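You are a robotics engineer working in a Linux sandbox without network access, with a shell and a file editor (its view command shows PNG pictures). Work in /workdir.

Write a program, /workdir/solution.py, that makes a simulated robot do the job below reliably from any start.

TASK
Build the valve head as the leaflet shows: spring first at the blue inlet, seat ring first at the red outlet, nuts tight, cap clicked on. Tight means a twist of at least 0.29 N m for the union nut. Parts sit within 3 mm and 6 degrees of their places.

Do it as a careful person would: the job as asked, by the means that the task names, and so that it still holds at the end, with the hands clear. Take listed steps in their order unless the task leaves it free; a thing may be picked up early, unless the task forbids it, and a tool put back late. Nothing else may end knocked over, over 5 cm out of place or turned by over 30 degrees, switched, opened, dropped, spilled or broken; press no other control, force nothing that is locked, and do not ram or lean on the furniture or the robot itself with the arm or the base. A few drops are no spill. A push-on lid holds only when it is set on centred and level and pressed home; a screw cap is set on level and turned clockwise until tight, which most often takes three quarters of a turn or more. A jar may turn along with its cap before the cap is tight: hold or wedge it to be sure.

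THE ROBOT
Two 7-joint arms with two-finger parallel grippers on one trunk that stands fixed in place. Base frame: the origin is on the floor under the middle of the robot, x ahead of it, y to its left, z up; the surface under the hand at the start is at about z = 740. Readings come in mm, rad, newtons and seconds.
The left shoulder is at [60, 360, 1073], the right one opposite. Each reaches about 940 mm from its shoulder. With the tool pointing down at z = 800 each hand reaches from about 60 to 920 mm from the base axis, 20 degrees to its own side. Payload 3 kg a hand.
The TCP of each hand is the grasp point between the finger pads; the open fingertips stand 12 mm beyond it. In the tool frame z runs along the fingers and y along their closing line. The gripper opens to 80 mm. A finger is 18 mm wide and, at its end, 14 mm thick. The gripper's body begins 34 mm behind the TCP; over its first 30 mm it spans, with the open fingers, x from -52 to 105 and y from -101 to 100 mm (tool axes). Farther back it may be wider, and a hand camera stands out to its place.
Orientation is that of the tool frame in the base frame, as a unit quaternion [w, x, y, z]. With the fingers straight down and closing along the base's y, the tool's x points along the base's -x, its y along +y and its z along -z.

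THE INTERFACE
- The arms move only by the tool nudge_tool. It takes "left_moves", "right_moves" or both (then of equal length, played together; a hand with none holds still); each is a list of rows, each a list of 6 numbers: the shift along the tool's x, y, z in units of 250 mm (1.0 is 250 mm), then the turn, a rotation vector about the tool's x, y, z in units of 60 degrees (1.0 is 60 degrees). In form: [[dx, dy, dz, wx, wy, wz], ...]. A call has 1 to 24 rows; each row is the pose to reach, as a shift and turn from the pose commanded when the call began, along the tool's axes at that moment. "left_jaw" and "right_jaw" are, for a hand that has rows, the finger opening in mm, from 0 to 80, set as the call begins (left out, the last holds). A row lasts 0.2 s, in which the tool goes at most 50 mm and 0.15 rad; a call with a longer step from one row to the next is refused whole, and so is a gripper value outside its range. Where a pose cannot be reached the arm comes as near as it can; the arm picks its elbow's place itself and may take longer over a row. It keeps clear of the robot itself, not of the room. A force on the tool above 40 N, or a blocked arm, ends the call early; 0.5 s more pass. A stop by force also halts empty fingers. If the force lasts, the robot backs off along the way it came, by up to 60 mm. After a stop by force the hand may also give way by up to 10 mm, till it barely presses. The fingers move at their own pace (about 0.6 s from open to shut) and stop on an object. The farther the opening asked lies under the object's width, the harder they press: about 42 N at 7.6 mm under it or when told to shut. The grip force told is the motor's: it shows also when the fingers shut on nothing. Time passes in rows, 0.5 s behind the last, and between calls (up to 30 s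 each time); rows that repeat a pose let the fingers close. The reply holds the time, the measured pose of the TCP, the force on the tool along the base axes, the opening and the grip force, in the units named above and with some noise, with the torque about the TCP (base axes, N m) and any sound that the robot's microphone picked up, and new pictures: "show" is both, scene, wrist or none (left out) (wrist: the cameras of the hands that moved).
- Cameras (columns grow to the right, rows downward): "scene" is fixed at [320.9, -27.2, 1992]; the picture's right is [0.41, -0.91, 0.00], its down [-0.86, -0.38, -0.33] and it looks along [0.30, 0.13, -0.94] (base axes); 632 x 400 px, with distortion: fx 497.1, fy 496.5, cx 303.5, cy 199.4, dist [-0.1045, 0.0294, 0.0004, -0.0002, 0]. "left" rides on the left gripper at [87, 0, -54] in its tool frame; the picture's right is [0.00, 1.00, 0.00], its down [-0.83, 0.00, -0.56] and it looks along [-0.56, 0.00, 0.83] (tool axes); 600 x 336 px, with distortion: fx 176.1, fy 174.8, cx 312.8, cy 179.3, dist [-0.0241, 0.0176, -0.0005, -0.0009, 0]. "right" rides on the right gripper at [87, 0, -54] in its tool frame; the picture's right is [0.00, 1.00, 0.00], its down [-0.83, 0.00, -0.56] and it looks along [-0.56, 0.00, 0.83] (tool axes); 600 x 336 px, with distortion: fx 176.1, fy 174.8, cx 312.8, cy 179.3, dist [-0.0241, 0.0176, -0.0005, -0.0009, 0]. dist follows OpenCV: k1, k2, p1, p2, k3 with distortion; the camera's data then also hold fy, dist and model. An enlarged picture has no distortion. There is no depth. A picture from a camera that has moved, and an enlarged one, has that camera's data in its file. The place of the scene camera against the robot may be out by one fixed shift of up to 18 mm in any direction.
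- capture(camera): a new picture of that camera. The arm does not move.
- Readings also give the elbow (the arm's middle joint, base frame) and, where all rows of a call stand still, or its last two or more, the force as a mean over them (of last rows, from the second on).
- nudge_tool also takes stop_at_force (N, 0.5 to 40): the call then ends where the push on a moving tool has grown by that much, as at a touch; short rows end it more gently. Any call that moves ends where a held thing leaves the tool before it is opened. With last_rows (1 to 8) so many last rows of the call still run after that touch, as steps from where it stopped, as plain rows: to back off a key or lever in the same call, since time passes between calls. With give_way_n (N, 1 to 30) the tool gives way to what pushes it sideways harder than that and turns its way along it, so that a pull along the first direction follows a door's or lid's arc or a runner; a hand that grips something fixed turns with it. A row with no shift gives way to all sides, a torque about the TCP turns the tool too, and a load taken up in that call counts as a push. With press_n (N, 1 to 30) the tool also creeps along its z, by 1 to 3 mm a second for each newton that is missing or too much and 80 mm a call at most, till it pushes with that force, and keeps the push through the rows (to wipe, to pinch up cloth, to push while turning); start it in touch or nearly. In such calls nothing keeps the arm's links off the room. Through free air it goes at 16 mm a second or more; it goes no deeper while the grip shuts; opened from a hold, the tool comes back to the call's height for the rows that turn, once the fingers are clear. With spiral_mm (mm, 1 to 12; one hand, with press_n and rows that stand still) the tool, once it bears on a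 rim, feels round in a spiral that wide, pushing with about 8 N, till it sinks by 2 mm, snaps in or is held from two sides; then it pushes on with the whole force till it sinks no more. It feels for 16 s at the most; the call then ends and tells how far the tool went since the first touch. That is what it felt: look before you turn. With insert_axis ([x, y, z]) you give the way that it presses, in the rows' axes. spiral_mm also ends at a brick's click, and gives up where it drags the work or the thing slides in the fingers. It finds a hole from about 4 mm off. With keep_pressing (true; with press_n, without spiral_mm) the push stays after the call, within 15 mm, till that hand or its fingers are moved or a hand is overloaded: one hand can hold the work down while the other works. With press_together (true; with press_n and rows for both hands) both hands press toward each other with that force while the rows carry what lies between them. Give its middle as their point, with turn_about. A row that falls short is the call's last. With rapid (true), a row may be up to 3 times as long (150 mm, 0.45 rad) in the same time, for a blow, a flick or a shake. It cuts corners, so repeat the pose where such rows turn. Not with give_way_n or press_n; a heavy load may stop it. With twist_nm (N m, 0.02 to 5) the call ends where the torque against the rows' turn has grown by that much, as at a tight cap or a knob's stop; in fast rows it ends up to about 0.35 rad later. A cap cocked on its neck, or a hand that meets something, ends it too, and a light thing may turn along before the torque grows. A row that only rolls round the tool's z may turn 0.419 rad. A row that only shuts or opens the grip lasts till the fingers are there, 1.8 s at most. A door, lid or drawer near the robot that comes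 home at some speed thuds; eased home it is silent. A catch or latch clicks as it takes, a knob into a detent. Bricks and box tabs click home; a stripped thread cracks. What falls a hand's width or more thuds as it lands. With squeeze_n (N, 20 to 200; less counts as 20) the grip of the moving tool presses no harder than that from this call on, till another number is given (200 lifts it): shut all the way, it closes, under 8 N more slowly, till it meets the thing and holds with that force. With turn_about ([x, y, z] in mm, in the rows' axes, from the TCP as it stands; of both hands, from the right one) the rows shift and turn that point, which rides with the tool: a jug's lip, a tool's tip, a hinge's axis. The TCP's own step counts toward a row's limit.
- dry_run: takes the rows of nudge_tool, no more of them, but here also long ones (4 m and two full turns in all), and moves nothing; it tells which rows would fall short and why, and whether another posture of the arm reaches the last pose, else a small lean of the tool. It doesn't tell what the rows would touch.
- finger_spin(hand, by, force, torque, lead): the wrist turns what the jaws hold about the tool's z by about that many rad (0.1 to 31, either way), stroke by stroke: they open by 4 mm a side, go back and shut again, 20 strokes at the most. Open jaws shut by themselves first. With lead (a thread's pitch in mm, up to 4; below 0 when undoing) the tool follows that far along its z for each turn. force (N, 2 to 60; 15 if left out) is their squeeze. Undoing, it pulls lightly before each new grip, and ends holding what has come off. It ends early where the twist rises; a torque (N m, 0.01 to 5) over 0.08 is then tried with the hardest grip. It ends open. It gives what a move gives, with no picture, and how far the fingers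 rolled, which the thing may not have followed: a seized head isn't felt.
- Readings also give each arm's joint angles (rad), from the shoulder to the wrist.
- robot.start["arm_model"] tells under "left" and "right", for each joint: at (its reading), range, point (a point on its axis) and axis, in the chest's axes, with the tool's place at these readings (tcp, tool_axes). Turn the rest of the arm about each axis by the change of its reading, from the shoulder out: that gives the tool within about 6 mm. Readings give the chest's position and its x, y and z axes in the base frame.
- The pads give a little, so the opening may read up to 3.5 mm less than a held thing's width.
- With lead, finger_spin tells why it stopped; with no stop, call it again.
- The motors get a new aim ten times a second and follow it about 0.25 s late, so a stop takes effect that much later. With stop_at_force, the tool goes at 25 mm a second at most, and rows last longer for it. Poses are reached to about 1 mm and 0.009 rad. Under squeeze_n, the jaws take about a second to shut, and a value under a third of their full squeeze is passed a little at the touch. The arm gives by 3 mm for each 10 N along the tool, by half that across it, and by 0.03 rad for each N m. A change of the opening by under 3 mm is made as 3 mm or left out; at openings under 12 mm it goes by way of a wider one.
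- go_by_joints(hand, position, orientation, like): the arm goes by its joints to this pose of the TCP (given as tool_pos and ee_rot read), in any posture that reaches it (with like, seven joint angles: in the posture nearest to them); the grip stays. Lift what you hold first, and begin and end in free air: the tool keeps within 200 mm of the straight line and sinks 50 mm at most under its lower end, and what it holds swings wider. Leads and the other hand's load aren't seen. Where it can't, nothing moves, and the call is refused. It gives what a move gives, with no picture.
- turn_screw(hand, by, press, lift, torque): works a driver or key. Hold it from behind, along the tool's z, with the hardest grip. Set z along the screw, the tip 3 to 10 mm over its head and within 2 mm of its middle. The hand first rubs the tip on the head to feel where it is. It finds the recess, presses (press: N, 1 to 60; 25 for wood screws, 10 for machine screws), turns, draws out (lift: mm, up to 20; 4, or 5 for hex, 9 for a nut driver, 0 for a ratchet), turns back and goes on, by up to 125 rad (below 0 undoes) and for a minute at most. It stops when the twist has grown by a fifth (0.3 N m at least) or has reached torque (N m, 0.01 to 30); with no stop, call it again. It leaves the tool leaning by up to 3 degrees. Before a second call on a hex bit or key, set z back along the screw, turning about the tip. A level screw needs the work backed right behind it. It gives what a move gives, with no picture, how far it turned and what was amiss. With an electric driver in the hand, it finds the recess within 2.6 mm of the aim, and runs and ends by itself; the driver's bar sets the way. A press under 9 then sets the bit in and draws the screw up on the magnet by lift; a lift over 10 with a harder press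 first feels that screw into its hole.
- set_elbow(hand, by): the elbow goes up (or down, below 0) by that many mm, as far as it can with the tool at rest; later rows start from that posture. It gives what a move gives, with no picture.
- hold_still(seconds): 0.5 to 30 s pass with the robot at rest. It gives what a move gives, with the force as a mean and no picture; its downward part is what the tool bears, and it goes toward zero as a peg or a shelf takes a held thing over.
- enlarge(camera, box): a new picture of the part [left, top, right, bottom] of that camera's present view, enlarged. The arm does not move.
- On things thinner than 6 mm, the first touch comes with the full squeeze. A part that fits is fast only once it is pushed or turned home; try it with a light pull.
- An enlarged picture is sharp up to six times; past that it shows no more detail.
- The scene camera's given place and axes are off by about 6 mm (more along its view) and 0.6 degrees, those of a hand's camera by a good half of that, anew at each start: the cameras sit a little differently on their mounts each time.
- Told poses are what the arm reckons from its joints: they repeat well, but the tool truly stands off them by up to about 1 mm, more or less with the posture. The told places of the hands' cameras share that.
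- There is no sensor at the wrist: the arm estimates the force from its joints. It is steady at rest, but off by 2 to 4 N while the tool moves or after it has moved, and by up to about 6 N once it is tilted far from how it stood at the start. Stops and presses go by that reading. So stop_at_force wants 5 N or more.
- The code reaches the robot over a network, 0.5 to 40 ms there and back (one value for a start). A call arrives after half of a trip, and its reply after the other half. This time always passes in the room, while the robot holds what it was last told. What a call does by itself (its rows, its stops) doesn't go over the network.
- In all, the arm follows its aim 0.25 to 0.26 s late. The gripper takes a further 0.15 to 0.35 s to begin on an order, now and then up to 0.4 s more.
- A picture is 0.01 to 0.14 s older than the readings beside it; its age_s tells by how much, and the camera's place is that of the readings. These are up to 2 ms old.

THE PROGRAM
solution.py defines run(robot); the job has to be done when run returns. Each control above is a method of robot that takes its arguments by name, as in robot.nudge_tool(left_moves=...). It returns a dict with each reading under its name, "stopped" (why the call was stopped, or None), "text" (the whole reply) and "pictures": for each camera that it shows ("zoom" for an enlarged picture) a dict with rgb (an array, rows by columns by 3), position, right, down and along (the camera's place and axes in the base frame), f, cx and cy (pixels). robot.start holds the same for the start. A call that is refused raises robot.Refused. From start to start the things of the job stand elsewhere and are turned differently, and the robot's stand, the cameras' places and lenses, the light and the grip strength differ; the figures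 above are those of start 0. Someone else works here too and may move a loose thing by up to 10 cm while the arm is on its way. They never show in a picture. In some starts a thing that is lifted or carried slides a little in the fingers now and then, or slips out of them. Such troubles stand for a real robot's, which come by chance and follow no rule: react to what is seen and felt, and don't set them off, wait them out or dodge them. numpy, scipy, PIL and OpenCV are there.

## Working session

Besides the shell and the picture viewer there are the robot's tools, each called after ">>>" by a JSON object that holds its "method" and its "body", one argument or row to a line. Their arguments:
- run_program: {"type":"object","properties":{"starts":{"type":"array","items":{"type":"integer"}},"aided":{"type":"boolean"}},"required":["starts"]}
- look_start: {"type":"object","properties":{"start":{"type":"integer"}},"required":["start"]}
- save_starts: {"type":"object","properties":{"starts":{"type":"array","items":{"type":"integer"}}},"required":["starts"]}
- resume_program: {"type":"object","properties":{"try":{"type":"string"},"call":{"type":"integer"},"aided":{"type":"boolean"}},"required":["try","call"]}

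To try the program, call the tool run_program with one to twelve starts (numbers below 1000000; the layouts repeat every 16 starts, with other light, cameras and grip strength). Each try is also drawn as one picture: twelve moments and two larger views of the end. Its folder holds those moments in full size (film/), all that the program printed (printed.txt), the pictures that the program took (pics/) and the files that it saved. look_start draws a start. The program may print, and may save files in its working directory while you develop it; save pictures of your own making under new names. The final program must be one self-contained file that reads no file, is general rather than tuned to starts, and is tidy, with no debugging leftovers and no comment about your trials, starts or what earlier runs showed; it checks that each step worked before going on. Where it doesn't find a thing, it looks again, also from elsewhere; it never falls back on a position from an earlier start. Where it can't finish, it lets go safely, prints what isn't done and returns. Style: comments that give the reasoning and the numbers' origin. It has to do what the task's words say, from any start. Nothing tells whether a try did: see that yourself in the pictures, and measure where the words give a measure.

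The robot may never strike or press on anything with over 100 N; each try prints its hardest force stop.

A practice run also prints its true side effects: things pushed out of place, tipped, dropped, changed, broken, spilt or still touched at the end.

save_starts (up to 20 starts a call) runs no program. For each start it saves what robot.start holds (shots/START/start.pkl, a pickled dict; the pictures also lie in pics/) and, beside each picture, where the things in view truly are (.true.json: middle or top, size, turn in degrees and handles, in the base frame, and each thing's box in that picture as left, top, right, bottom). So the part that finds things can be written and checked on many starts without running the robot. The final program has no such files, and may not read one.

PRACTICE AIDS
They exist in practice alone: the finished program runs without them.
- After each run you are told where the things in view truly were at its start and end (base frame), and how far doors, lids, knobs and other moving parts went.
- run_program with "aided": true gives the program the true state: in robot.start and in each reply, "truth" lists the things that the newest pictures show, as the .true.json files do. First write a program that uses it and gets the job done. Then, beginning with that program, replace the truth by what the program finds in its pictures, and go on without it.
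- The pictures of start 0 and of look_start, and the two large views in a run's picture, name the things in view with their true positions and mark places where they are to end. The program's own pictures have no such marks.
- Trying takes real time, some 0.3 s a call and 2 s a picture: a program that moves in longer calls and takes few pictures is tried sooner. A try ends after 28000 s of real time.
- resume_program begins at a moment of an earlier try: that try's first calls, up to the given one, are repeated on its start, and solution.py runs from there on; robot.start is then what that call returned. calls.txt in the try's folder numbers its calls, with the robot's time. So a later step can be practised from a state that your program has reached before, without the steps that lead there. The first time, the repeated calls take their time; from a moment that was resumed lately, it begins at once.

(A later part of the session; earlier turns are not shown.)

```bash
cd /workdir; cat src/a_vision.py
```

```text
import collections
import contextlib
import itertools

import cv2
import numpy as np
from scipy import ndimage
from scipy.optimize import least_squares
from scipy.spatial.transform import Rotation

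EX, EY, UP = np.eye(3)


def turn(degrees):
    """Rotation matrix (or a stack of them) from a rotation vector in degrees."""
    return Rotation.from_rotvec(np.asarray(degrees, float), degrees=True).as_matrix()


def turn_of(matrix):
    """Rotation vector in degrees of a rotation matrix."""
    return Rotation.from_matrix(matrix).as_rotvec(degrees=True)


def turn_onto(a, b):
    """The shortest rotation that takes the unit vector a onto b."""
    axis = np.cross(a, b)
    return turn(unit(axis) * angle(a, b))


def norm(v):
    return np.linalg.norm(v, axis=-1)


def unit(v):
    return v / np.maximum(norm(v), 1e-9)[..., None]


def angle(a, b):
    return float(np.degrees(np.arccos(np.clip(unit(a) @ unit(b), -1, 1))))


def level(v):
    """A vector without its height."""
    return v * np.array([1.0, 1.0, 0.0])


def heading(v):
    return float(np.degrees(np.arctan2(v[1], v[0])))


def toward(degrees):
    return turn(UP * degrees) @ EX


def circle(radius, height, count):
    """Points and tangents of a level circle about the z axis."""
    a = np.arange(count) * 2 * np.pi / count
    c, s = np.cos(a), np.sin(a)
    return np.c_[radius * c, radius * s, np.full(count, height)], np.c_[-s, c, 0 * a]


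# ---------------------------------------------------------------- the parts' shapes

class Turned:
    """A part that is round about its z axis, with the origin half way up.

    `section` is its half section as (radius, height over the foot), anticlockwise; a third
    number marks the corners that show as a circle in a picture. `face` is the radius and
    height at which its colour shows from above. `narrowed` scales it along its y.
    """
    feature = "edge"
    CELL = 0.25

    def __init__(self, name, colour, face, section, narrowed=1.0):
        self.name, self.colour, self.face, self.section = name, colour, face, section
        self.scale = np.array([1, narrowed, 1])
        corners = np.array([c[:2] for c in section], float)
        self.radius, self.height = corners.max(0)
        drawn = np.zeros((int(self.height / self.CELL) + 9, int(self.radius / self.CELL) + 9), np.uint8)
        cv2.fillPoly(drawn, [np.round(corners / self.CELL + [0, 4]).astype(np.int32)], 1)
        # Pared by half a millimetre, so that a surface does not hide its own edges.
        self.solid = cv2.erode(drawn, np.ones((5, 5), np.uint8)) > 0
        corners -= [0, self.height / 2]
        rims = [circle(r, z, max(16, int(2.2 * r))) for (r, z), c in zip(corners, section) if len(c) > 2]
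        self.rim, self.rim_along = map(np.vstack, zip(*rims))
        self.walls, skin, facing = [], [], []
        for (r0, z0), (r1, z1) in zip(corners, np.roll(corners, -1, 0)):
            if z1 - z0 > 5 and abs(r1 - r0) < 1:
                self.walls += [((r0 + r1) / 2, z) for z in np.arange(z0 + 1.5, z1 - 1, 3)]
            if np.hypot(r1 - r0, z1 - z0) > 3 and r0 + r1 > 0:
                skin.append(circle((r0 + r1) / 2, (z0 + z1) / 2, 12)[0])
                facing.append(unit(circle(z1 - z0, r0 - r1, 12)[0]))
        self.skin, self.facing = np.vstack(skin), np.vstack(facing)

    def outline(self, eye):
        """Points and tangents of the lines to be expected from `eye` (own frame)."""
        points, along = [self.rim], [self.rim_along]
        for r, z in self.walls:
            if np.hypot(*eye[:2]) > 2 * r:
                a = np.arctan2(eye[1], eye[0]) + np.array([1, -1]) * np.arccos(r / np.hypot(*eye[:2]))
                points.append(np.c_[r * np.cos(a), r * np.sin(a), [z, z]])
                along.append([UP, UP])
        return np.vstack(points) * self.scale, np.vstack(along) * self.scale

    def surface(self, eye):
        """Points and normals on its larger faces."""
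        return self.skin * self.scale, self.facing

    def contains(self, points):
        col = (np.hypot(points[..., 0], points[..., 1] / self.scale[1]) / self.CELL + 0.5).astype(int)
        row = ((points[..., 2] + self.height / 2) / self.CELL + 4.5).astype(int)
        return self.solid[row.clip(0, len(self.solid) - 1), col.clip(0, self.solid.shape[1] - 1)]


class Ball:
    name, colour, face, feature, radius, height = "ball", "dark", (7, 11), "edge", 11.0, 22.0

    def outline(self, eye):
        points, along = circle(10.7, 1.0, 40)       # its dark outline looks 0.3 mm smaller than it is
        frame = turn_onto(UP, unit(eye))
        return points @ frame.T, along @ frame.T

    def surface(self, eye):
        points = circle(8.0, 7.5, 12)[0] @ turn_onto(UP, unit(eye)).T
        return points, unit(points)

    def contains(self, points):
        return norm(points) < self.radius - 0.5


class Spring:
    """A barrel spring of 6.5 turns. Its wire shows as a bright line, not as two edges."""
    name, colour, face, feature, radius, height = "spring", "wire", (12, 11), "line", 15.0, 21.0

    def __init__(self):
        t = np.linspace(0, 6.5, 170)
        r = np.interp(np.minimum(t, 6.5 - t), [0.9, 2.0], [10.35, 14.05])
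        z = np.interp(t, [0.7, 5.8], [-9.6, 9.6])
        self.wire = np.c_[r * np.cos(2 * np.pi * t), r * np.sin(2 * np.pi * t), z]
        self.along = unit(np.gradient(self.wire, axis=0))

    def outline(self, eye):
        return self.wire, self.along

    def surface(self, eye):
        return self.wire[::5], unit(eye - self.wire[::5])

    def contains(self, points):
        return np.zeros(points.shape[:-1], bool)


class Rack:
    """The bolted rack that the gaskets lie on, with the origin under the middle of its plate."""
    name, colour, feature = "rack", "white", "edge"
    # The plate and four rails as middle, half sizes and height; two cups and two bolts likewise.
    BLOCKS = [(0, 0, 30, 106.5, 5.7)] + [(x, y, 2.4, 22, 14) for x in (-9, 9) for y in (12.5, 70.5)]
    DISCS = [(0, -37.7, 8.9, 12.3), (0, -80.7, 8.9, 12.3), (22, 98.5, 5, 10), (-22, -98.5, 5, 10)]

    def __init__(self):
        points, along = [], []
        for x, y, a, b, z in self.BLOCKS:
            corners = np.array([(-a, -b, 0), (a, -b, 0), (a, b, 0), (-a, b, 0)]) + [x, y, z]
            for start, end in zip(corners, np.roll(corners, -1, 0)):
                points.append(np.linspace(start, end, min(int(norm(end - start) / 3), 30) + 4)[1:-1])
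                along.append(np.tile(unit(end - start), (len(points[-1]), 1)))
        for (x, y, _, z), radius in itertools.product(self.DISCS[:2], (8.9, 5.9)):
            rim, tangents = circle(radius, z, 20)
            points.append(rim + [x, y, 0])
            along.append(tangents)
        self.lines = np.vstack(points), np.vstack(along)

    def outline(self, eye):
        return self.lines

    def contains(self, points):
        return np.zeros(points.shape[:-1], bool)

    def relief(self, points, margin):
        """Its height under the points, with everything widened by the margin."""
        u, v = points[..., 0], points[..., 1]
        return np.max([z * ((abs(u - x) < a + margin) & (abs(v - y) < b + margin)) for x, y, a, b, z in self.BLOCKS]
                      + [z * (np.hypot(u - x, v - y) < r + margin) for x, y, r, z in self.DISCS], axis=0)


class Fingers:
    """The two fingers in the tool frame, as things that hide what lies behind them."""

    def __init__(self, gap):
        self.gap = gap

    def contains(self, points):
        side = np.abs(points[..., 1]) - self.gap / 2
        return (np.abs(points[..., 0]) < 10) & (side > 0.3) & (side < 25) & (points[..., 2] < 13)


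# The sizes were measured in enlarged pictures of the parts, to about 0.1 mm.
SPRING, BALL, RACK = Spring(), Ball(), Rack()
RING = Turned("seat ring", "white", (11.5, 12), [
    (7.4, 1.7, 1), (8.9, 0), (14.3, 0), (15, 0.9, 1), (15, 11.1, 1), (14.3, 12), (8.9, 12), (7.4, 10.3, 1)])
GASKET = Turned("gasket", "red", (15, 4), [
    (11.9, 0.6, 1), (12.4, 0), (17.4, 0), (18, 0.6, 1), (18, 3.4, 1), (17.4, 4), (12.4, 4), (11.9, 3.4, 1)])
OVAL = Turned("gasket", "red", GASKET.face, GASKET.section, narrowed=24 / 36)     # as the fingers squash it
TAIL = Turned("hose tail", "metal", (14, 7), [
    (6.9, 0, 1), (17.9, 0, 1), (17.9, 7, 1), (10.1, 7, 1), (10.1, 40), (9, 44.4, 1), (8.5, 45), (6.9, 44.8, 1)])
NOZZLE = Turned("nozzle", "metal", (14, 7), [
    (3.9, 0, 1), (17.9, 0, 1), (17.9, 7, 1), (9.5, 7, 1), (9.5, 25, 1), (6, 28), (5.9, 52.8, 1), (5.2, 54),
    (3.9, 53.8, 1)])
NUT = Turned("union nut", "metal", (19, 18), [
    (22.3, 0, 1), (26, 0), (27, 1, 1), (27, 17), (26.1, 18, 1), (11.45, 17.6, 1), (11.45, 14), (22.3, 14)])
CAP = Turned("cap", "yellow", (6, 20), [
    (6.4, 0, 1), (9.5, 0, 1), (9.5, 18.3, 1), (8.1, 20, 1), (0, 20), (0, 15.5), (6.4, 15.5)])
PORT = Turned("port", "metal", (22, 32), [
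    (5.85, 0), (22, 0), (22, 25), (22.01, 38), (22, 65.1), (21.3, 66, 1), (19.5, 66, 1), (18.4, 64.8, 1), (18.4, 60),
    (16.6, 60, 1), (15.4, 58.8, 1), (15.4, 14), (5.85, 14)])
PORT.walls = []         # its polished side mirrors the mat and shows no outline


class Thing:
    """A shape at a place: its middle and its axes in the base frame, and how well it matched."""

    def __init__(self, shape, at, axes=np.eye(3), score=0.0):
        self.shape, self.at, self.axes, self.score = shape, np.array(at, float), axes, score

    @property
    def axis(self):
        return self.axes[:, 2]

    @property
    def tilt(self):
        return angle(self.axis, UP)

    @property
    def top(self):
        return self.at + self.axis * self.shape.height / 2

    @property
    def foot(self):
        return self.at - self.axis * self.shape.height / 2

    @property
    def extent(self):
        """How far it reaches from its middle: sideways, and up or down."""
        radius, half, sine, cosine = self.shape.radius, self.shape.height / 2, norm(level(self.axis)), abs(self.axis[2])
        return max(radius, radius * cosine + half * sine), half * cosine + radius * sine * (self.shape is not BALL)

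    def own(self, points):
        return (points - self.at) @ self.axes

    def placed(self, points):
        return points @ self.axes.T + self.at


# ---------------------------------------------------------------- pictures

MAT_TINT = np.array([-0.26, -0.11])     # log(R/G) and log(B/G) of the green mat, less those of grey


def tint(rgb):
    """log(R/G), log(B/G) and log(G): a colour cast or the exposure only shifts these."""
    r, g, b = np.moveaxis(np.log(cv2.GaussianBlur(rgb.astype(np.float32), (0, 0), 0.8) + 4), 2, 0)
    return np.dstack([r - g, b - g, g])


class View:
    """An enlarged picture (it has no distortion) and the camera that took it."""

    def __init__(self, picture, mount, mat, fingers):
        self.rgb, self.f = picture["rgb"], picture["f"]
        self.middle = np.array([picture["cx"], picture["cy"]])
        u, _, vt = np.linalg.svd(np.c_[picture["right"], picture["down"], picture["along"]])
        self.told = np.array(picture["position"], float), u @ vt
        self.mat, self.fingers, self.fields = mat, fingers, {}
        self.correct(mount)

    def correct(self, mount):
        """Apply the camera's error on its mount: shift (mm) and turn (degrees) in its own axes."""
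        at, axes = self.told
        self.eye, self.axes = at + axes @ mount[:3], axes @ turn(mount[3:])

    def pixel(self, points):
        q = (points - self.eye) @ self.axes
        return self.middle + self.f * q[..., :2] / np.maximum(q[..., 2:], 1.0)

    def shows(self, points, margin=2):
        p = self.pixel(points)
        return ((p > margin) & (p < np.array(self.rgb.shape[1::-1]) - 1 - margin)).all(-1)

    def scale(self, point):
        """Pixels to the millimetre at that point."""
        return self.f / max((point - self.eye) @ self.axes[:, 2], 1.0)

    def sample(self, image, points):
        """The image's values at a (rows, columns, 3) array of points."""
        return cv2.remap(image, self.pixel(points).astype(np.float32), None, cv2.INTER_LINEAR)

    def unhidden(self, points, things):
        """Which points are in the picture, with none of the things and no finger before them."""
        rays = points[:, None] + unit(self.eye - points)[:, None] * np.arange(0.8, 64, 1.2)[:, None]
        seen = self.shows(points)
        for thing in (*things, self.fingers):
            seen &= ~thing.shape.contains(thing.own(rays)).any(1)
        return seen

    def paint(self, colour):
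        """Mask of the pixels of that colour, judged against the mat's tint in this camera."""
        if colour not in self.fields:
            shade = tint(self.rgb)
            red, blue = np.moveaxis(shade[..., :2] - self.mat + MAT_TINT, 2, 0)
            is_mat = np.hypot(red - MAT_TINT[0], blue - MAT_TINT[1]) < 0.13
            light = shade[..., 2] - np.median(shade[..., 2][is_mat] if is_mat.mean() > 0.05 else shade[..., 2])
            grey = (np.hypot(red, blue) < 0.2) & ~is_mat
            masks = dict(mat=is_mat, metal=grey & (light > -0.5), wire=grey, white=grey & (light > 0.3),
                         dark=grey & (light < -0.35), red=(red > 0.5) & (red > -blue),
                         yellow=(blue < -0.6) & (red < 0.45), blue=(blue > 0.3) & (red < -0.2))
            self.fields.update({name: mask.astype(np.float32) for name, mask in masks.items()})
        return self.fields[colour]

    def lines(self, feature):
        """Thin lines of weight 0 to 1 as complex numbers, with twice their normal's angle.

        Doubling the angle makes light-to-dark and dark-to-light alike, as it must be for
        polished metal, and lets unordered clutter cancel out.
        """
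        image = cv2.GaussianBlur(np.sqrt(self.rgb.astype(np.float32) / 255 + 0.02), (0, 0), 0.9)
        if feature == "edge":
            square = ((cv2.Sobel(image, -1, 1, 0) + 1j * cv2.Sobel(image, -1, 0, 1)) ** 2).mean(2) / 64
            strength, slope = np.sqrt(np.abs(square)), np.sqrt(square) * 2e4
            thin = cv2.Canny(slope.real.astype(np.int16), slope.imag.astype(np.int16), 30, 30, L2gradient=True) > 0
        else:
            grey = cv2.GaussianBlur(image.mean(2), (0, 0), 0.7)
            xx, yy, xy = (cv2.Sobel(grey, -1, *order) / 4 for order in ((2, 0), (0, 2), (1, 1)))
            square = -(xx - yy + 2j * xy)
            strength = np.maximum(np.abs(square) - xx - yy, 0) / 2 * (xx + yy < 0)
            across = np.exp(0.5j * np.angle(square))
            rows, cols = np.indices(grey.shape, np.float32)
            thin = np.all([strength >= cv2.remap(strength, cols + s * across.real, rows + s * across.imag,
                                                 cv2.INTER_LINEAR) for s in (1, -1)], axis=0)
        grain = np.percentile(np.sqrt(np.abs(square)) if feature == "edge" else np.abs(square), 30)
        weight = np.clip((strength - 2 * grain) / max(4 * grain, 0.008), 0, 1)
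        return thin * weight * np.exp(1j * np.angle(square))

    def field(self, shape, blur):
        """The lines smeared by about `blur` pixels, scaled so that a clear one peaks at 1.

        For a part of a vivid colour, only the lines that touch this colour count."""
        vivid = shape.colour if shape.colour in ("red", "yellow") else None
        step = max(0, round(2 * np.log2(blur / 0.9)))
        key = shape.feature, vivid, step
        if shape.feature not in self.fields:
            lines = self.lines(shape.feature)
            self.fields[shape.feature] = np.dstack([lines.real, lines.imag]).astype(np.float32)
        if key not in self.fields:
            lines, sigma = self.fields[shape.feature], 0.9 * 2 ** (step / 2)
            if vivid:
                lines = lines * cv2.dilate(self.paint(vivid), np.ones((7, 7)))[..., None]
            self.fields[key] = cv2.GaussianBlur(lines, (0, 0), sigma) * 2.5 * sigma
        return self.fields[key]


class Matcher:
    """Scores small moves of a thing: the share of its visible outline that the views confirm."""

    def __init__(self, thing, views, others=()):
        self.thing, self.seen = thing, []
        for view in views:
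            points, along = thing.shape.outline(thing.own(view.eye))
            points, along = thing.placed(points), along @ thing.axes.T
            keep = view.unhidden(points, [thing, *others])
            if keep.sum() >= 12:
                points = points[keep]
                x, y = unit(view.pixel(points + 0.05 * along[keep]) - view.pixel(points)).T
                self.seen.append((view, points - thing.at, np.c_[y * y - x * x, -2 * x * y]))

    def scores(self, moves, blur):
        """`moves` are rows of a shift (mm) and a turn about the middle (degrees); blur in mm."""
        total, count = np.zeros(len(moves)), 1e-9
        turns = turn(moves[:, 3:]).transpose(0, 2, 1) if moves[:, 3:].any() else np.eye(3)
        for view, points, normal in self.seen:
            field = view.field(self.thing.shape, blur * view.scale(self.thing.at))
            found = view.sample(field, points @ turns + (self.thing.at + moves[:, :3])[:, None])
            total += np.minimum((found * normal).sum(2), 1).sum(1)
            count += len(points)
        return total / count

    def moved(self, move, score):
        return Thing(self.thing.shape, self.thing.at + move[:3], turn(move[3:]) @ self.thing.axes, float(score))


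def colour_share(thing, view, others=()):
    """The share of the thing's visible faces that has its colour."""
    points, facing = thing.shape.surface(thing.own(view.eye))
    points, facing = thing.placed(points), facing @ thing.axes.T
    keep = view.unhidden(points, [thing, *others]) & ((unit(view.eye - points) * facing).sum(1) > 0.3)
    if thing.shape.colour == "metal" and thing.tilt < 30:
        keep &= facing[:, 2] > 0.8      # polished sides mirror the mat
    return float(view.sample(view.paint(thing.shape.colour), points[keep][None]).mean()) if keep.any() else 0.0


def shifts(*vectors):
    return [np.r_[v, 0, 0, 0] for v in vectors]


def turns(*vectors):
    return [np.r_[0, 0, 0, v] for v in vectors]


def search(thing, views, reach, others=(), plane=(EX, EY), step=0.8, spun=True):
    """The best match on a grid of places round the thing. A spring that may have been spun
    about its axis is also tried all round."""
    ticks = np.arange(-round(reach / step), round(reach / step) + 1) * step
    grid = np.array(list(itertools.product(ticks, ticks))) @ np.array(shifts(*plane))
    best = []
    for spin in range(0, 360, 30 if thing.shape is SPRING and spun else 360):
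        matcher = Matcher(Thing(thing.shape, thing.at, thing.axes @ turn(UP * spin)), views, others)
        scores = matcher.scores(grid, 0.7 * step)
        best.append(matcher.moved(grid[scores.argmax()], scores.max()))
    return max(best, key=lambda t: t.score)


def refine(thing, views, freedoms=(), others=(), plane=(EX, EY)):
    """Climb to the best match near the thing, in the plane and along the further freedoms.

    Each freedom is a move of the size by which the thing may be off. Random moves are drawn
    round the best ones so far, which copes with freedoms that look much alike in a picture.
    """
    moves = shifts(*(0.6 * v for v in plane)) + list(freedoms)
    if thing.shape is SPRING:
        moves += turns(12 * thing.axis)
    moves = np.array(moves)
    dice = np.random.default_rng(0)
    spread = np.eye(len(moves))
    for blur in (0.7, 0.4, 0.22):
        matcher, middle = Matcher(thing, views, others), np.zeros(len(moves))
        for _ in range(4):
            trials = dice.multivariate_normal(middle, spread, 40 * len(moves))
            best = trials[np.argsort(-matcher.scores(trials @ moves, blur))[:len(trials) // 7]]
            spread = 0.3 * spread + (best - middle).T @ (best - middle) / len(best)
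            middle = best.mean(0)
        thing = matcher.moved(middle @ moves, matcher.scores((middle @ moves)[None], 0.3)[0])
    return thing


def lies(shape):
    """Orientations in which a part may have come to lie, close enough together to start a search from.
    The flanged parts lie with their tips down by 15 degrees; only the nut and the cap can lie upside down."""
    if shape is BALL:
        return [np.eye(3)]
    tilts = {0: 1, 20: 6, 45: 10, 70: 14}
    tilts.update({104: 30} if shape in (TAIL, NOZZLE) else {90: 24, 180: 1} if shape in (NUT, CAP) else {90: 24})
    return [turn(tilt * toward(360 * n / count)) for tilt, count in tilts.items() for n in range(count)]
```

```bash
cd /workdir; cat src/b_robot.py
```

```text
# ---------------------------------------------------------------- the hands

DOWN = np.diag([-1.0, 1.0, -1.0])       # fingers down, closing along y, camera toward the robot
TIP = 12.0                              # the fingertips stand this far beyond the TCP
CAMERA = np.array([87.0, 0.0, -54.0])


def posture(yaw, pitch=0.0):
    """The tool's axes, closing line level. A positive pitch lowers the camera's side."""
    return turn(UP * yaw) @ turn(-EY * pitch) @ DOWN


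def slab(xs, ys, zs):
    """Points 5 mm apart over a box given as (from, to) along each axis."""
    return np.array(list(itertools.product(*(np.linspace(a, b, int((b - a) / 5) + 1) for a, b in (xs, ys, zs)))))


# What of the hand can meet something from above or from the side, in the tool frame: the
# gripper's bar, its box, the camera with its bracket, and the wrist.
HULL = np.vstack([slab((-22, 22), (-101, 101), (-34, -34)), slab((-33, 33), (-102, 102), (-60, -60)),
                  slab((-53, -33), (-18, 18), (-45, -45)), slab((-53, -53), (-18, 18), (-90, -50)),
                  slab((66, 106), (-17, 17), (-38, -38)), slab((108, 108), (-17, 17), (-75, -40)),
                  slab((33, 66), (-10, 10), (-70, -70)), *(circle(r, z, 40)[0] for r, z in ((55, -120), (75, -200)))])


def fingers(gap):
    """Points on the fingertips and, wider, on the fingers' backs."""
    one = np.vstack([slab((-9, 9), (0, 15), (TIP, TIP)), slab((-10, 10), (16, 26), (-15, -15))]) + EY * gap / 2
    return np.vstack([one, one * [1, -1, 1]])


class Mishap(Exception):
    """Something went amiss that another attempt may mend."""


class Failure(Exception):
    """The job can't be finished."""


class Rig:
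    """The robot, its newest readings and the sounds it has heard."""

    def __init__(self, robot):
        self.robot, self.reading, self.heard = robot, robot.start, ""

    def call(self, name, **arguments):
        try:
            reply = getattr(self.robot, name)(**arguments)
        except self.robot.Refused as refusal:
            raise Mishap(f"the robot refused a call ({refusal})") from refusal
        if "left_tool_pos" in reply:
            self.reading = reply
        self.heard += "".join(line for line in reply["text"].splitlines() if line.startswith("heard"))
        return reply


class Hand:
    """One arm with its gripper and camera."""

    def __init__(self, rig, side):
        self.rig, self.side = rig, side
        self.sign = 1 if side == "left" else -1
        self.shoulder = np.array([60.0, 360.0 * self.sign, 1073.0])
        self.aim = self.at, self.axes       # the commanded pose, from which rows are reckoned
        picture = rig.robot.start["pictures"][side]
        self.lens = picture["f"], np.array([picture["cx"], picture["cy"]]), np.array(picture["rgb"].shape[1::-1])
        self.camera_axes = self.axes.T @ np.c_[picture["right"], picture["down"], picture["along"]]
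        self.mount, self.calibrated = np.zeros(6), False
        self.mat = None                     # the mat's tint in this camera
        self.load, self.load_gap = None, 0  # what it holds, in the tool frame, and at which opening

    def read(self, name):
        return np.array(self.rig.reading[f"{self.side}_{name}"], float)

    @property
    def at(self):
        return self.read("tool_pos")

    @property
    def axes(self):
        return Rotation.from_quat(np.roll(self.read("ee_rot"), -1)).as_matrix()

    @property
    def gap(self):
        return float(self.read("finger_gap"))

    @property
    def held(self):
        """The load in the base frame."""
        return Thing(self.load.shape, self.at + self.axes @ self.load.at, self.axes @ self.load.axes)

    @held.setter
    def held(self, thing):
        self.load = Thing(thing.shape, (thing.at - self.at) @ self.axes, self.axes.T @ thing.axes, thing.score)

    def outline(self, jaw=None):
        """Points on the hand and its load, in the tool frame, with the fingers as they are and will be."""
        points = [HULL, fingers(self.gap), fingers(self.gap if jaw is None else jaw)]
        if self.load:
            radius, half = self.load.shape.radius, self.load.shape.height / 2
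            points += [self.load.placed(circle(r, z, 16)[0]) for r in (radius, radius / 2) for z in (-half, half)]
        return np.vstack(points)

    # The last joint stands at about (yaw - bearing from the shoulder), mirrored for the right
    # arm, and runs from -209 to 119 degrees. Paths are laid in that angle so as never to wrap.
    def split(self, at, axes):
        """A tool orientation as the last joint's angle and a lean (a level rotation vector)."""
        lean = turn_onto(-UP, axes[:, 2])
        roll = self.sign * (heading(-lean.T @ axes[:, 0]) - heading(at - self.shoulder))
        return (roll + 225) % 360 - 225, turn_of(lean)

    def join(self, at, roll, lean):
        return turn(lean) @ posture(self.sign * roll + heading(at - self.shoulder))

    def reaches(self, at, axes):
        """From the arm's links: the wrist lies 207 mm behind the TCP and 88 mm to the side,
        and at most 719 mm from the shoulder. Some 10 mm and 20 degrees are kept in hand, and
        more where the fingers point back at the robot: then the last joints nearly line up."""
        z = axes[:, 2]
        flange = at - 207 * z - self.shoulder
        wrist = flange - 88 * unit(flange - (flange @ z) * z)
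        back = max(z @ unit(level(self.shoulder - at)), 0)
        return 230 < norm(wrist) < 708 and -188 + 150 * back < self.split(at, axes)[0] < 98

    def line(self, start, end, step=45.0, turn_step=8.0):
        """The poses of a straight move, one to a row."""
        (roll0, lean0), (roll1, lean1) = self.split(*start), self.split(*end)
        swing = abs(roll1 - roll0) + norm(lean1 - lean0) + angle(level(start[0] - self.shoulder),
                                                                 level(end[0] - self.shoulder))
        count = int(max(norm(end[0] - start[0]) / step, swing / turn_step)) + 1
        poses = []
        for share in np.arange(1, count + 1) / count:
            at = start[0] + share * (end[0] - start[0])
            poses.append((at, self.join(at, roll0 + share * (roll1 - roll0), lean0 + share * (lean1 - lean0))))
        return poses

    def play(self, poses, trust=0.3, jaw=None, **options):
        """Run through the poses; False if the move was stopped.

        The commanded pose is not told, so it is reckoned, and drawn toward the measured one by
        the share `trust`. In touch that is 0, or the arm's give would be asked for again and again.
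        """
        if jaw is not None:
            options[f"{self.side}_jaw"] = float(jaw)
        for first in range(0, len(poses), 16):
            # Should the arm have fallen behind, it catches up in rows of its own.
            (at, axes), part = self.aim, poses[first:first + 16]
            part = (self.line(self.aim, part[0], 48, 8.4)[:-1] + part)[:24]
            rows = [np.r_[(p - at) @ axes / 250, turn_of(axes.T @ r) / 60].tolist() for p, r in part]
            reply = self.rig.call("nudge_tool", **{f"{self.side}_moves": rows}, **options)
            if reply["stopped"]:
                self.aim = self.at, self.axes
                return False
            at, axes = part[-1]
            self.aim = at + trust * (self.at - at), turn(trust * turn_of(self.axes @ axes.T)) @ axes
        return True

    def tuck(self, slack):
        """Swing the elbow in if it has strayed by more than `slack` degrees of the first joint.

        Rolling the tool lets the elbow drift sideways, and a wall stands some 70 mm from it.
        The first joint is held up to 10 degrees off the wrist's bearing, to the side that
        brings the elbow inward: that changes with the lean of the upper arm (second joint).
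        """
        joints = np.degrees(self.read("joint angles"))
        bearing = -self.sign * heading(self.at - 207 * self.axes[:, 2] - self.shoulder)
        error = bearing + np.clip(joints[1] / 3, -10, 10) - joints[0]
        if abs(error) > slack:
            like = joints + error * np.array([1, 0, -1.1, 0, joints[1] / 45, 0, -abs(joints[1]) / 80])
            quaternion = np.roll(Rotation.from_matrix(self.aim[1]).as_quat(), 1)
            with contextlib.suppress(Mishap):       # then the elbow stays where it is
                self.rig.call("go_by_joints", hand=self.side, position=self.aim[0].tolist(),
                              orientation=quaternion.tolist(), like=np.radians(like).tolist())

    def sweep(self, way):
        """Follow the corners of a way through free air, minding the elbow, the more so far out."""
        poses = [pose for leg in zip([self.aim, *way], way) for pose in self.line(*leg, 35, 8)]
        for first in range(0, len(poses), 9):
            part = poses[first:first + 9]
            self.tuck(6 if max(self.sign * at[1] for at, _ in part) > 150 else 20)
            if not self.play(part):
                return False
        return True

    def move(self, at, axes=None, step=45.0, turn_step=8.0, **options):
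        """A straight move, with one more row to come to rest in."""
        poses = self.line(self.aim, (at, self.aim[1] if axes is None else axes), step, turn_step)
        return self.play(poses + poses[-1:], **options)

    def feel(self, at, axes=None, step=4.0, force=7.0, trust=0.3):
        """A slow move that ends at a touch (the force reading is off by up to 4 N while moving)."""
        return self.move(at, axes, step, trust=trust, stop_at_force=force)

    def settle(self, at, axes, within=0.6):
        """Joint friction leaves the tool up to 1 mm off its aim: correct that in small moves."""
        for _ in range(5):
            if norm(level(at - self.at)) < within and abs(at[2] - self.at[2]) < 1.3 * within:
                break
            self.move(at, axes, trust=0.6)

    def open(self, gap):
        for _ in range(3):
            if abs(self.gap - gap) > 3:     # the gripper makes no smaller change
                self.play([self.aim] * 2, trust=0, jaw=gap)

    def shut(self, force):
        """Close with that force and wait till the fingers stand."""
        for _ in range(4):
            self.play([self.aim] * 2, trust=0, jaw=0, squeeze_n=force)
            if self.read("grip_force") > 10:
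                break

    def look(self, point, radius):
        """An enlarged picture that takes in `radius` mm round the point."""
        f, middle, size = self.lens
        q = ((point - self.at) @ self.axes - CAMERA) @ self.camera_axes
        half = np.array([1.8, 1.0]) * np.clip(f * radius * norm(q) / q[2] ** 2, 28, size[1] / 2.1)
        centre = np.clip(middle + f * q[:2] / q[2], half, size - half)
        reply = self.rig.call("enlarge", camera=self.side, box=np.r_[centre - half, centre + half].tolist())
        return View(reply["pictures"]["zoom"], self.mount, self.mat, Thing(Fingers(self.gap), self.at, self.axes))


def viewpoint(target, axes, distance, slant):
    """Where the TCP must be for the camera to see the target `slant` degrees off the fingers'
    direction. The picture is free from -9 degrees to 47, where the fingertips begin."""
    return target - axes @ (CAMERA + distance * (turn(-EY * slant) @ UP))
```

```bash
cd /workdir; cat src/c_bench.py
```

```text
# ---------------------------------------------------------------- the bench

def morph(mask, operation, size):
    return cv2.morphologyEx(mask.astype(np.uint8), operation, np.ones(size)) > 0


class Bench:
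    """What is known of the bench, on a grid of 2 mm: its height, its free mat, the things on it."""
    CORNER, CELL, SIZE = np.array([200.0, -700.0]), 2.0, (500, 700)

    def __init__(self):
        self.top = 740.0        # as told, till a fingertip has measured it
        self.loose, self.rack = [], None
        self.stacks = {}        # by colour: the port, then what has been fitted to it
        self.surveys = {}       # by hand: its newest pictures of the whole bench
        self.places = np.dstack(np.meshgrid(*map(np.arange, self.SIZE), indexing="ij")) * self.CELL + self.CORNER
        self.tall = np.zeros(self.SIZE)             # the height of leaflets and walls
        self.clutter = np.zeros(self.SIZE, bool)    # where something else lies on the mat
        self.edge = np.zeros(self.SIZE, bool)       # before the bench's front edge

    @property
    def fitted(self):
        return [thing for stack in self.stacks.values() for thing in stack]

    def listed(self, shape):
        return [thing for thing in self.loose if thing.shape is shape]

    def note(self, thing):
        """List a loose part; it is no longer something unknown on the mat."""
        self.loose.append(thing)
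        self.clutter &= self.distance(thing.at) > thing.extent[0] + 10

    def neighbours(self, thing):
        """The other things that may hide a part of this one."""
        return [other for other in self.loose + self.fitted if other is not thing and norm(other.at - thing.at) < 130]

    def cell(self, points):
        index = np.round((points[..., :2] - self.CORNER) / self.CELL).astype(int)
        return tuple(np.moveaxis(index.clip(0, np.array(self.SIZE) - 1), -1, 0))

    def distance(self, point):
        return np.hypot(self.places[..., 0] - point[0], self.places[..., 1] - point[1])

    def cells(self, height):
        return np.dstack([self.places, np.full(self.SIZE, self.top + height)])

    def from_above(self, view, colour, height):
        """The view's mask of that colour, laid on the cells at that height over the bench."""
        return view.sample(view.paint(colour), self.cells(height))

    def chart(self):
        """Mark what is not mat. Areas broader than the body (90 mm) are leaflets, walls or unseen."""
        mat = sum(self.from_above(view, "mat", 0) for views in self.surveys.values() for view in views) > 0.6
        mat = morph(mat, cv2.MORPH_OPEN, (3, 3))
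        flat = morph(mat, cv2.MORPH_CLOSE, (1, 11))     # closes over the strips of tape
        broad = morph(~flat, cv2.MORPH_OPEN, (45, 45))
        # Before the bench's front edge there is only air. A leaflet leans back from its foot by
        # about 25 degrees, so a broad thing is taken to rise by 2.4 mm for each mm behind its front.
        behind_edge = (np.cumsum(flat, 0) > 20) | (flat.sum(0) <= 20)
        self.tall = np.minimum(np.cumsum(broad & behind_edge, 0) * self.CELL * 2.4, 330) * broad
        self.clutter = ~mat
        self.clutter[broad & ~behind_edge] = False
        self.edge = ~behind_edge

    def find(self, shape, views, lift=0.0, colour=None):
        """Things of that shape with their foot `lift` over the bench, the best match first.

        Places where the colour lies in a ring of the right size, and not round about it, are
        tried against the outline in the two nearest views, each alone: that needs no calibration.
        """
        radius, height = shape.face
        rings = [abs(np.hypot(*np.indices((41, 41)) - 20) * self.CELL - r) < 2.5 for r in (radius, shape.radius + 8)]
        kernel = rings[0] / rings[0].sum() - rings[1] / rings[1].sum()
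        share = np.max([cv2.filter2D(self.from_above(view, colour or shape.colour, lift + height), -1, kernel)
                        for view in views], axis=0) * (self.tall == 0) * (self.body(self.cells(0), 4) == 0)
        found = []
        for _ in range(12):
            if share.max() < 0.06:
                break
            guess = Thing(shape, [*self.places.reshape(-1, 2)[share.argmax()], self.top + lift + shape.height / 2])
            share[self.distance(guess.at) < shape.radius + 6] = 0
            brim = guess.placed(circle(shape.radius, height - shape.height / 2, 12)[0])
            clear = [view for view in views if view.unhidden(brim, self.fitted).mean() > 0.7]
            matches = []
            for view in sorted(clear, key=lambda view: norm(view.eye - guess.at))[:2]:
                matches.append(search(guess, [view], 8, self.fitted, step=1.0))
                matches[-1].score *= min(1, 2 * colour_share(matches[-1], view, self.fitted))
            if matches:
                best = max(matches, key=lambda thing: thing.score)
                found.append(Thing(shape, best.at, best.axes, np.mean([best.score] + [m.score for m in matches])))
        return sorted(found, key=lambda thing: -thing.score)

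    def find_body(self, views):
        """The two ports, by their coloured bands; they stand 92 mm apart. False if not seen."""
        stacks, self.stacks = self.stacks, {}
        pairs = [pair for pair in itertools.product(*(self.find(PORT, views, 0, c)[:3] for c in ("blue", "red")))
                 if abs(norm(pair[0].at - pair[1].at) - 92) < 8]
        self.stacks = stacks
        if not pairs:
            return False
        for colour, port in zip(("blue", "red"), max(pairs, key=lambda pair: pair[0].score + pair[1].score)):
            self.shift(self.stacks.setdefault(colour, [port]), port.at - self.stacks[colour][0].at)
        return True

    def find_rack(self, views):
        """It runs along the bench, and shows as a white strip of its size with mat all round."""
        white = np.max([self.from_above(view, "white", 6) for view in views], axis=0) * (self.tall == 0)
        share = 1.7 * ndimage.uniform_filter(white, (30, 106)) - ndimage.uniform_filter(white, (40, 116))
        at = np.r_[self.places.reshape(-1, 2)[share.argmax()], self.top]
        views = sorted(views, key=lambda view: norm(view.eye - at))[:3]
        rack = max((refine(search(Thing(RACK, at, turn(UP * yaw)), views, 10, step=1.4), views, turns(UP))
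                    for yaw in (0, 180)), key=lambda thing: thing.score)
        if rack.score > 0.3:
            self.rack = rack

    def body(self, points, margin):
        """Its height under the points, with everything widened by the margin: a block of 148 by
        54 by 28 mm, the two ports, and a stub at the left of the way from inlet to outlet."""
        if not self.stacks:
            return 0 * points[..., 0]
        blue, red = (stack[0].at for stack in self.stacks.values())
        along = unit(level(red - blue))
        u, v = abs((points - (blue + red) / 2) @ along), (points - blue) @ np.cross(UP, along)
        block = (u < 74 + margin) & (abs(v) < 27 + margin) | (u < 13 + margin) & (abs(v - 27) < 14 + margin)
        return np.maximum(28 * block, PORT.height * (np.hypot(u - 46, v) < PORT.radius + margin))

    def ground(self, points, margin):
        """The height of the mat, the rack or the body under the points."""
        rack = RACK.relief(self.rack.own(points), margin) if self.rack else 0
        return self.top + np.maximum(rack, self.body(points, margin))

    def stands(self, thing):
        """Whether it stands upright on the mat, as far as pictures tell."""
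        return thing.tilt < 8 and abs(thing.foot[2] - self.top) < 2.5 and self.ground(thing.at, 6) == self.top

    def fits_in(self, thing):
        """Whether a part could be there: not in the ground, and not where another one is."""
        points = thing.placed(thing.shape.outline(300 * UP)[0])
        others = self.neighbours(thing)
        sunk = points[:, 2] < np.minimum(self.ground(points, -2), self.top + 28) - 3
        for other in others:
            sunk |= other.shape.contains(other.own(points))
        return sunk.mean() < 0.1 and all(norm(other.at - thing.at) > 12 for other in others)

    def identify(self, shape, near, reach, views):
        """A part within reach of that place, however it lies and on whatever; None if there is none.

        Every orientation is sought in each view at the heights of the mat, the block and the ports.
        A single view hardly tells the height, so each find is then slid along its ray till all agree."""
        found, lifts = [], (4, 30, 60) if self.body(near, reach) else (4,)
        for view, axes, lift in itertools.product(views, lies(shape), lifts):
            guess = Thing(shape, near, axes)
            guess.at[2] = self.top + lift + guess.extent[1]
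            guess = search(guess, [view], reach, step=2.0, spun=False)
            ray = (view.eye - guess.at) / (view.eye - guess.at)[2]
            moves, matcher = np.array(shifts(*np.outer(np.arange(-16, 17), ray))), Matcher(guess, views)
            scores = matcher.scores(moves, 1.4)
            found.append(matcher.moved(moves[scores.argmax()], scores.max()))
        matches = []
        for guess in [thing for thing in sorted(found, key=lambda thing: -thing.score) if self.fits_in(thing)][:8]:
            others = self.neighbours(guess)
            for size in (1, 0.5):
                freedoms = shifts(1.5 * size * UP) + turns(*8 * size * guess.axes.T[:2]) * (shape is not BALL)
                guess = refine(search(guess, views, 3, others), views, freedoms, others)
            if self.fits_in(guess) and np.median([colour_share(guess, view, others) for view in views]) > 0.25:
                matches.append(guess)
        return max((thing for thing in matches if thing.score > 0.4), key=lambda thing: thing.score, default=None)

    def strays(self):
        """The places of small things on the mat that aren't listed."""
        labels, count = ndimage.label(morph(self.clutter & (self.tall == 0), cv2.MORPH_OPEN, (3, 3)))
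        blobs = [self.cells(0)[labels == label] for label in range(1, count + 1)]
        return [blob.mean(0) for blob in blobs if len(blob) > 15 and np.ptp(blob, axis=0).max() < 80]

    @staticmethod
    def shift(stack, by):
        for thing in stack:
            thing.at = thing.at + by

    def take_stock(self, views, wanted, mistaken):
        """List the loose parts anew; `wanted` holds the shape of each part still to be fitted."""
        if not self.rack:
            self.find_rack(views)
        self.clutter &= (self.body(self.cells(0), 22) == 0) & (self.ground(self.cells(0), 12) == self.top)
        # The gaskets lie on a rack, 6 to 14 mm up. Where shapes compete for a place, the larger
        # has an advantage: the hole of a nut may pass for a ball, but not the other way round.
        found = [thing for shape in set(wanted) for lift in ((11, 0) if shape is GASKET else (0,))
                 for thing in self.find(shape, views, lift) if thing.score > 0.4
                 and not any(other.shape is shape and norm(other.at - thing.at) < 8 for other in mistaken)]
        found.sort(key=lambda thing: -thing.score - 0.01 * max(thing.shape.radius, 18))
        found += [thing for thing in self.loose if not any(view.shows(thing.at, 30) for view in views)]
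        self.loose = []
        for thing in found:
            if len(self.listed(thing.shape)) < wanted.count(thing.shape) and all(
                    norm(level(thing.at - other.at)) > 0.8 * (thing.shape.radius + other.shape.radius)
                    for other in self.loose):
                self.note(thing)

    def heights(self, margin, clutter=70, without=None, astray=0):
        """Height map with everything widened by the margin, and the loose parts by `astray` more.
        What isn't known is as tall as the tallest things on the bench, the ports and the valves next door."""
        heights = self.top + np.max([self.body(self.cells(0), 0), self.tall, clutter * self.clutter], axis=0)
        if not (without and without.shape is GASKET):      # its grip is fitted to the rack more finely
            heights = np.maximum(heights, self.ground(self.cells(0), 1))
        for thing in self.loose + self.fitted:
            if thing is not without:
                under = self.distance(thing.at) < thing.extent[0] + 1 + astray * (thing in self.loose)
                heights[under] = np.maximum(heights[under], thing.at[2] + thing.extent[1])
        size = 2 * round(margin / self.CELL) + 1
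        return cv2.dilate(heights.astype(np.float32), cv2.getStructuringElement(cv2.MORPH_ELLIPSE, (size, size)))

    def overlap(self, heights, at, axes, points):
        """How far a tool with these points would have to rise to be clear."""
        points = points @ axes.T + at
        return float((heights[self.cell(points)] - points[:, 2]).max())
```

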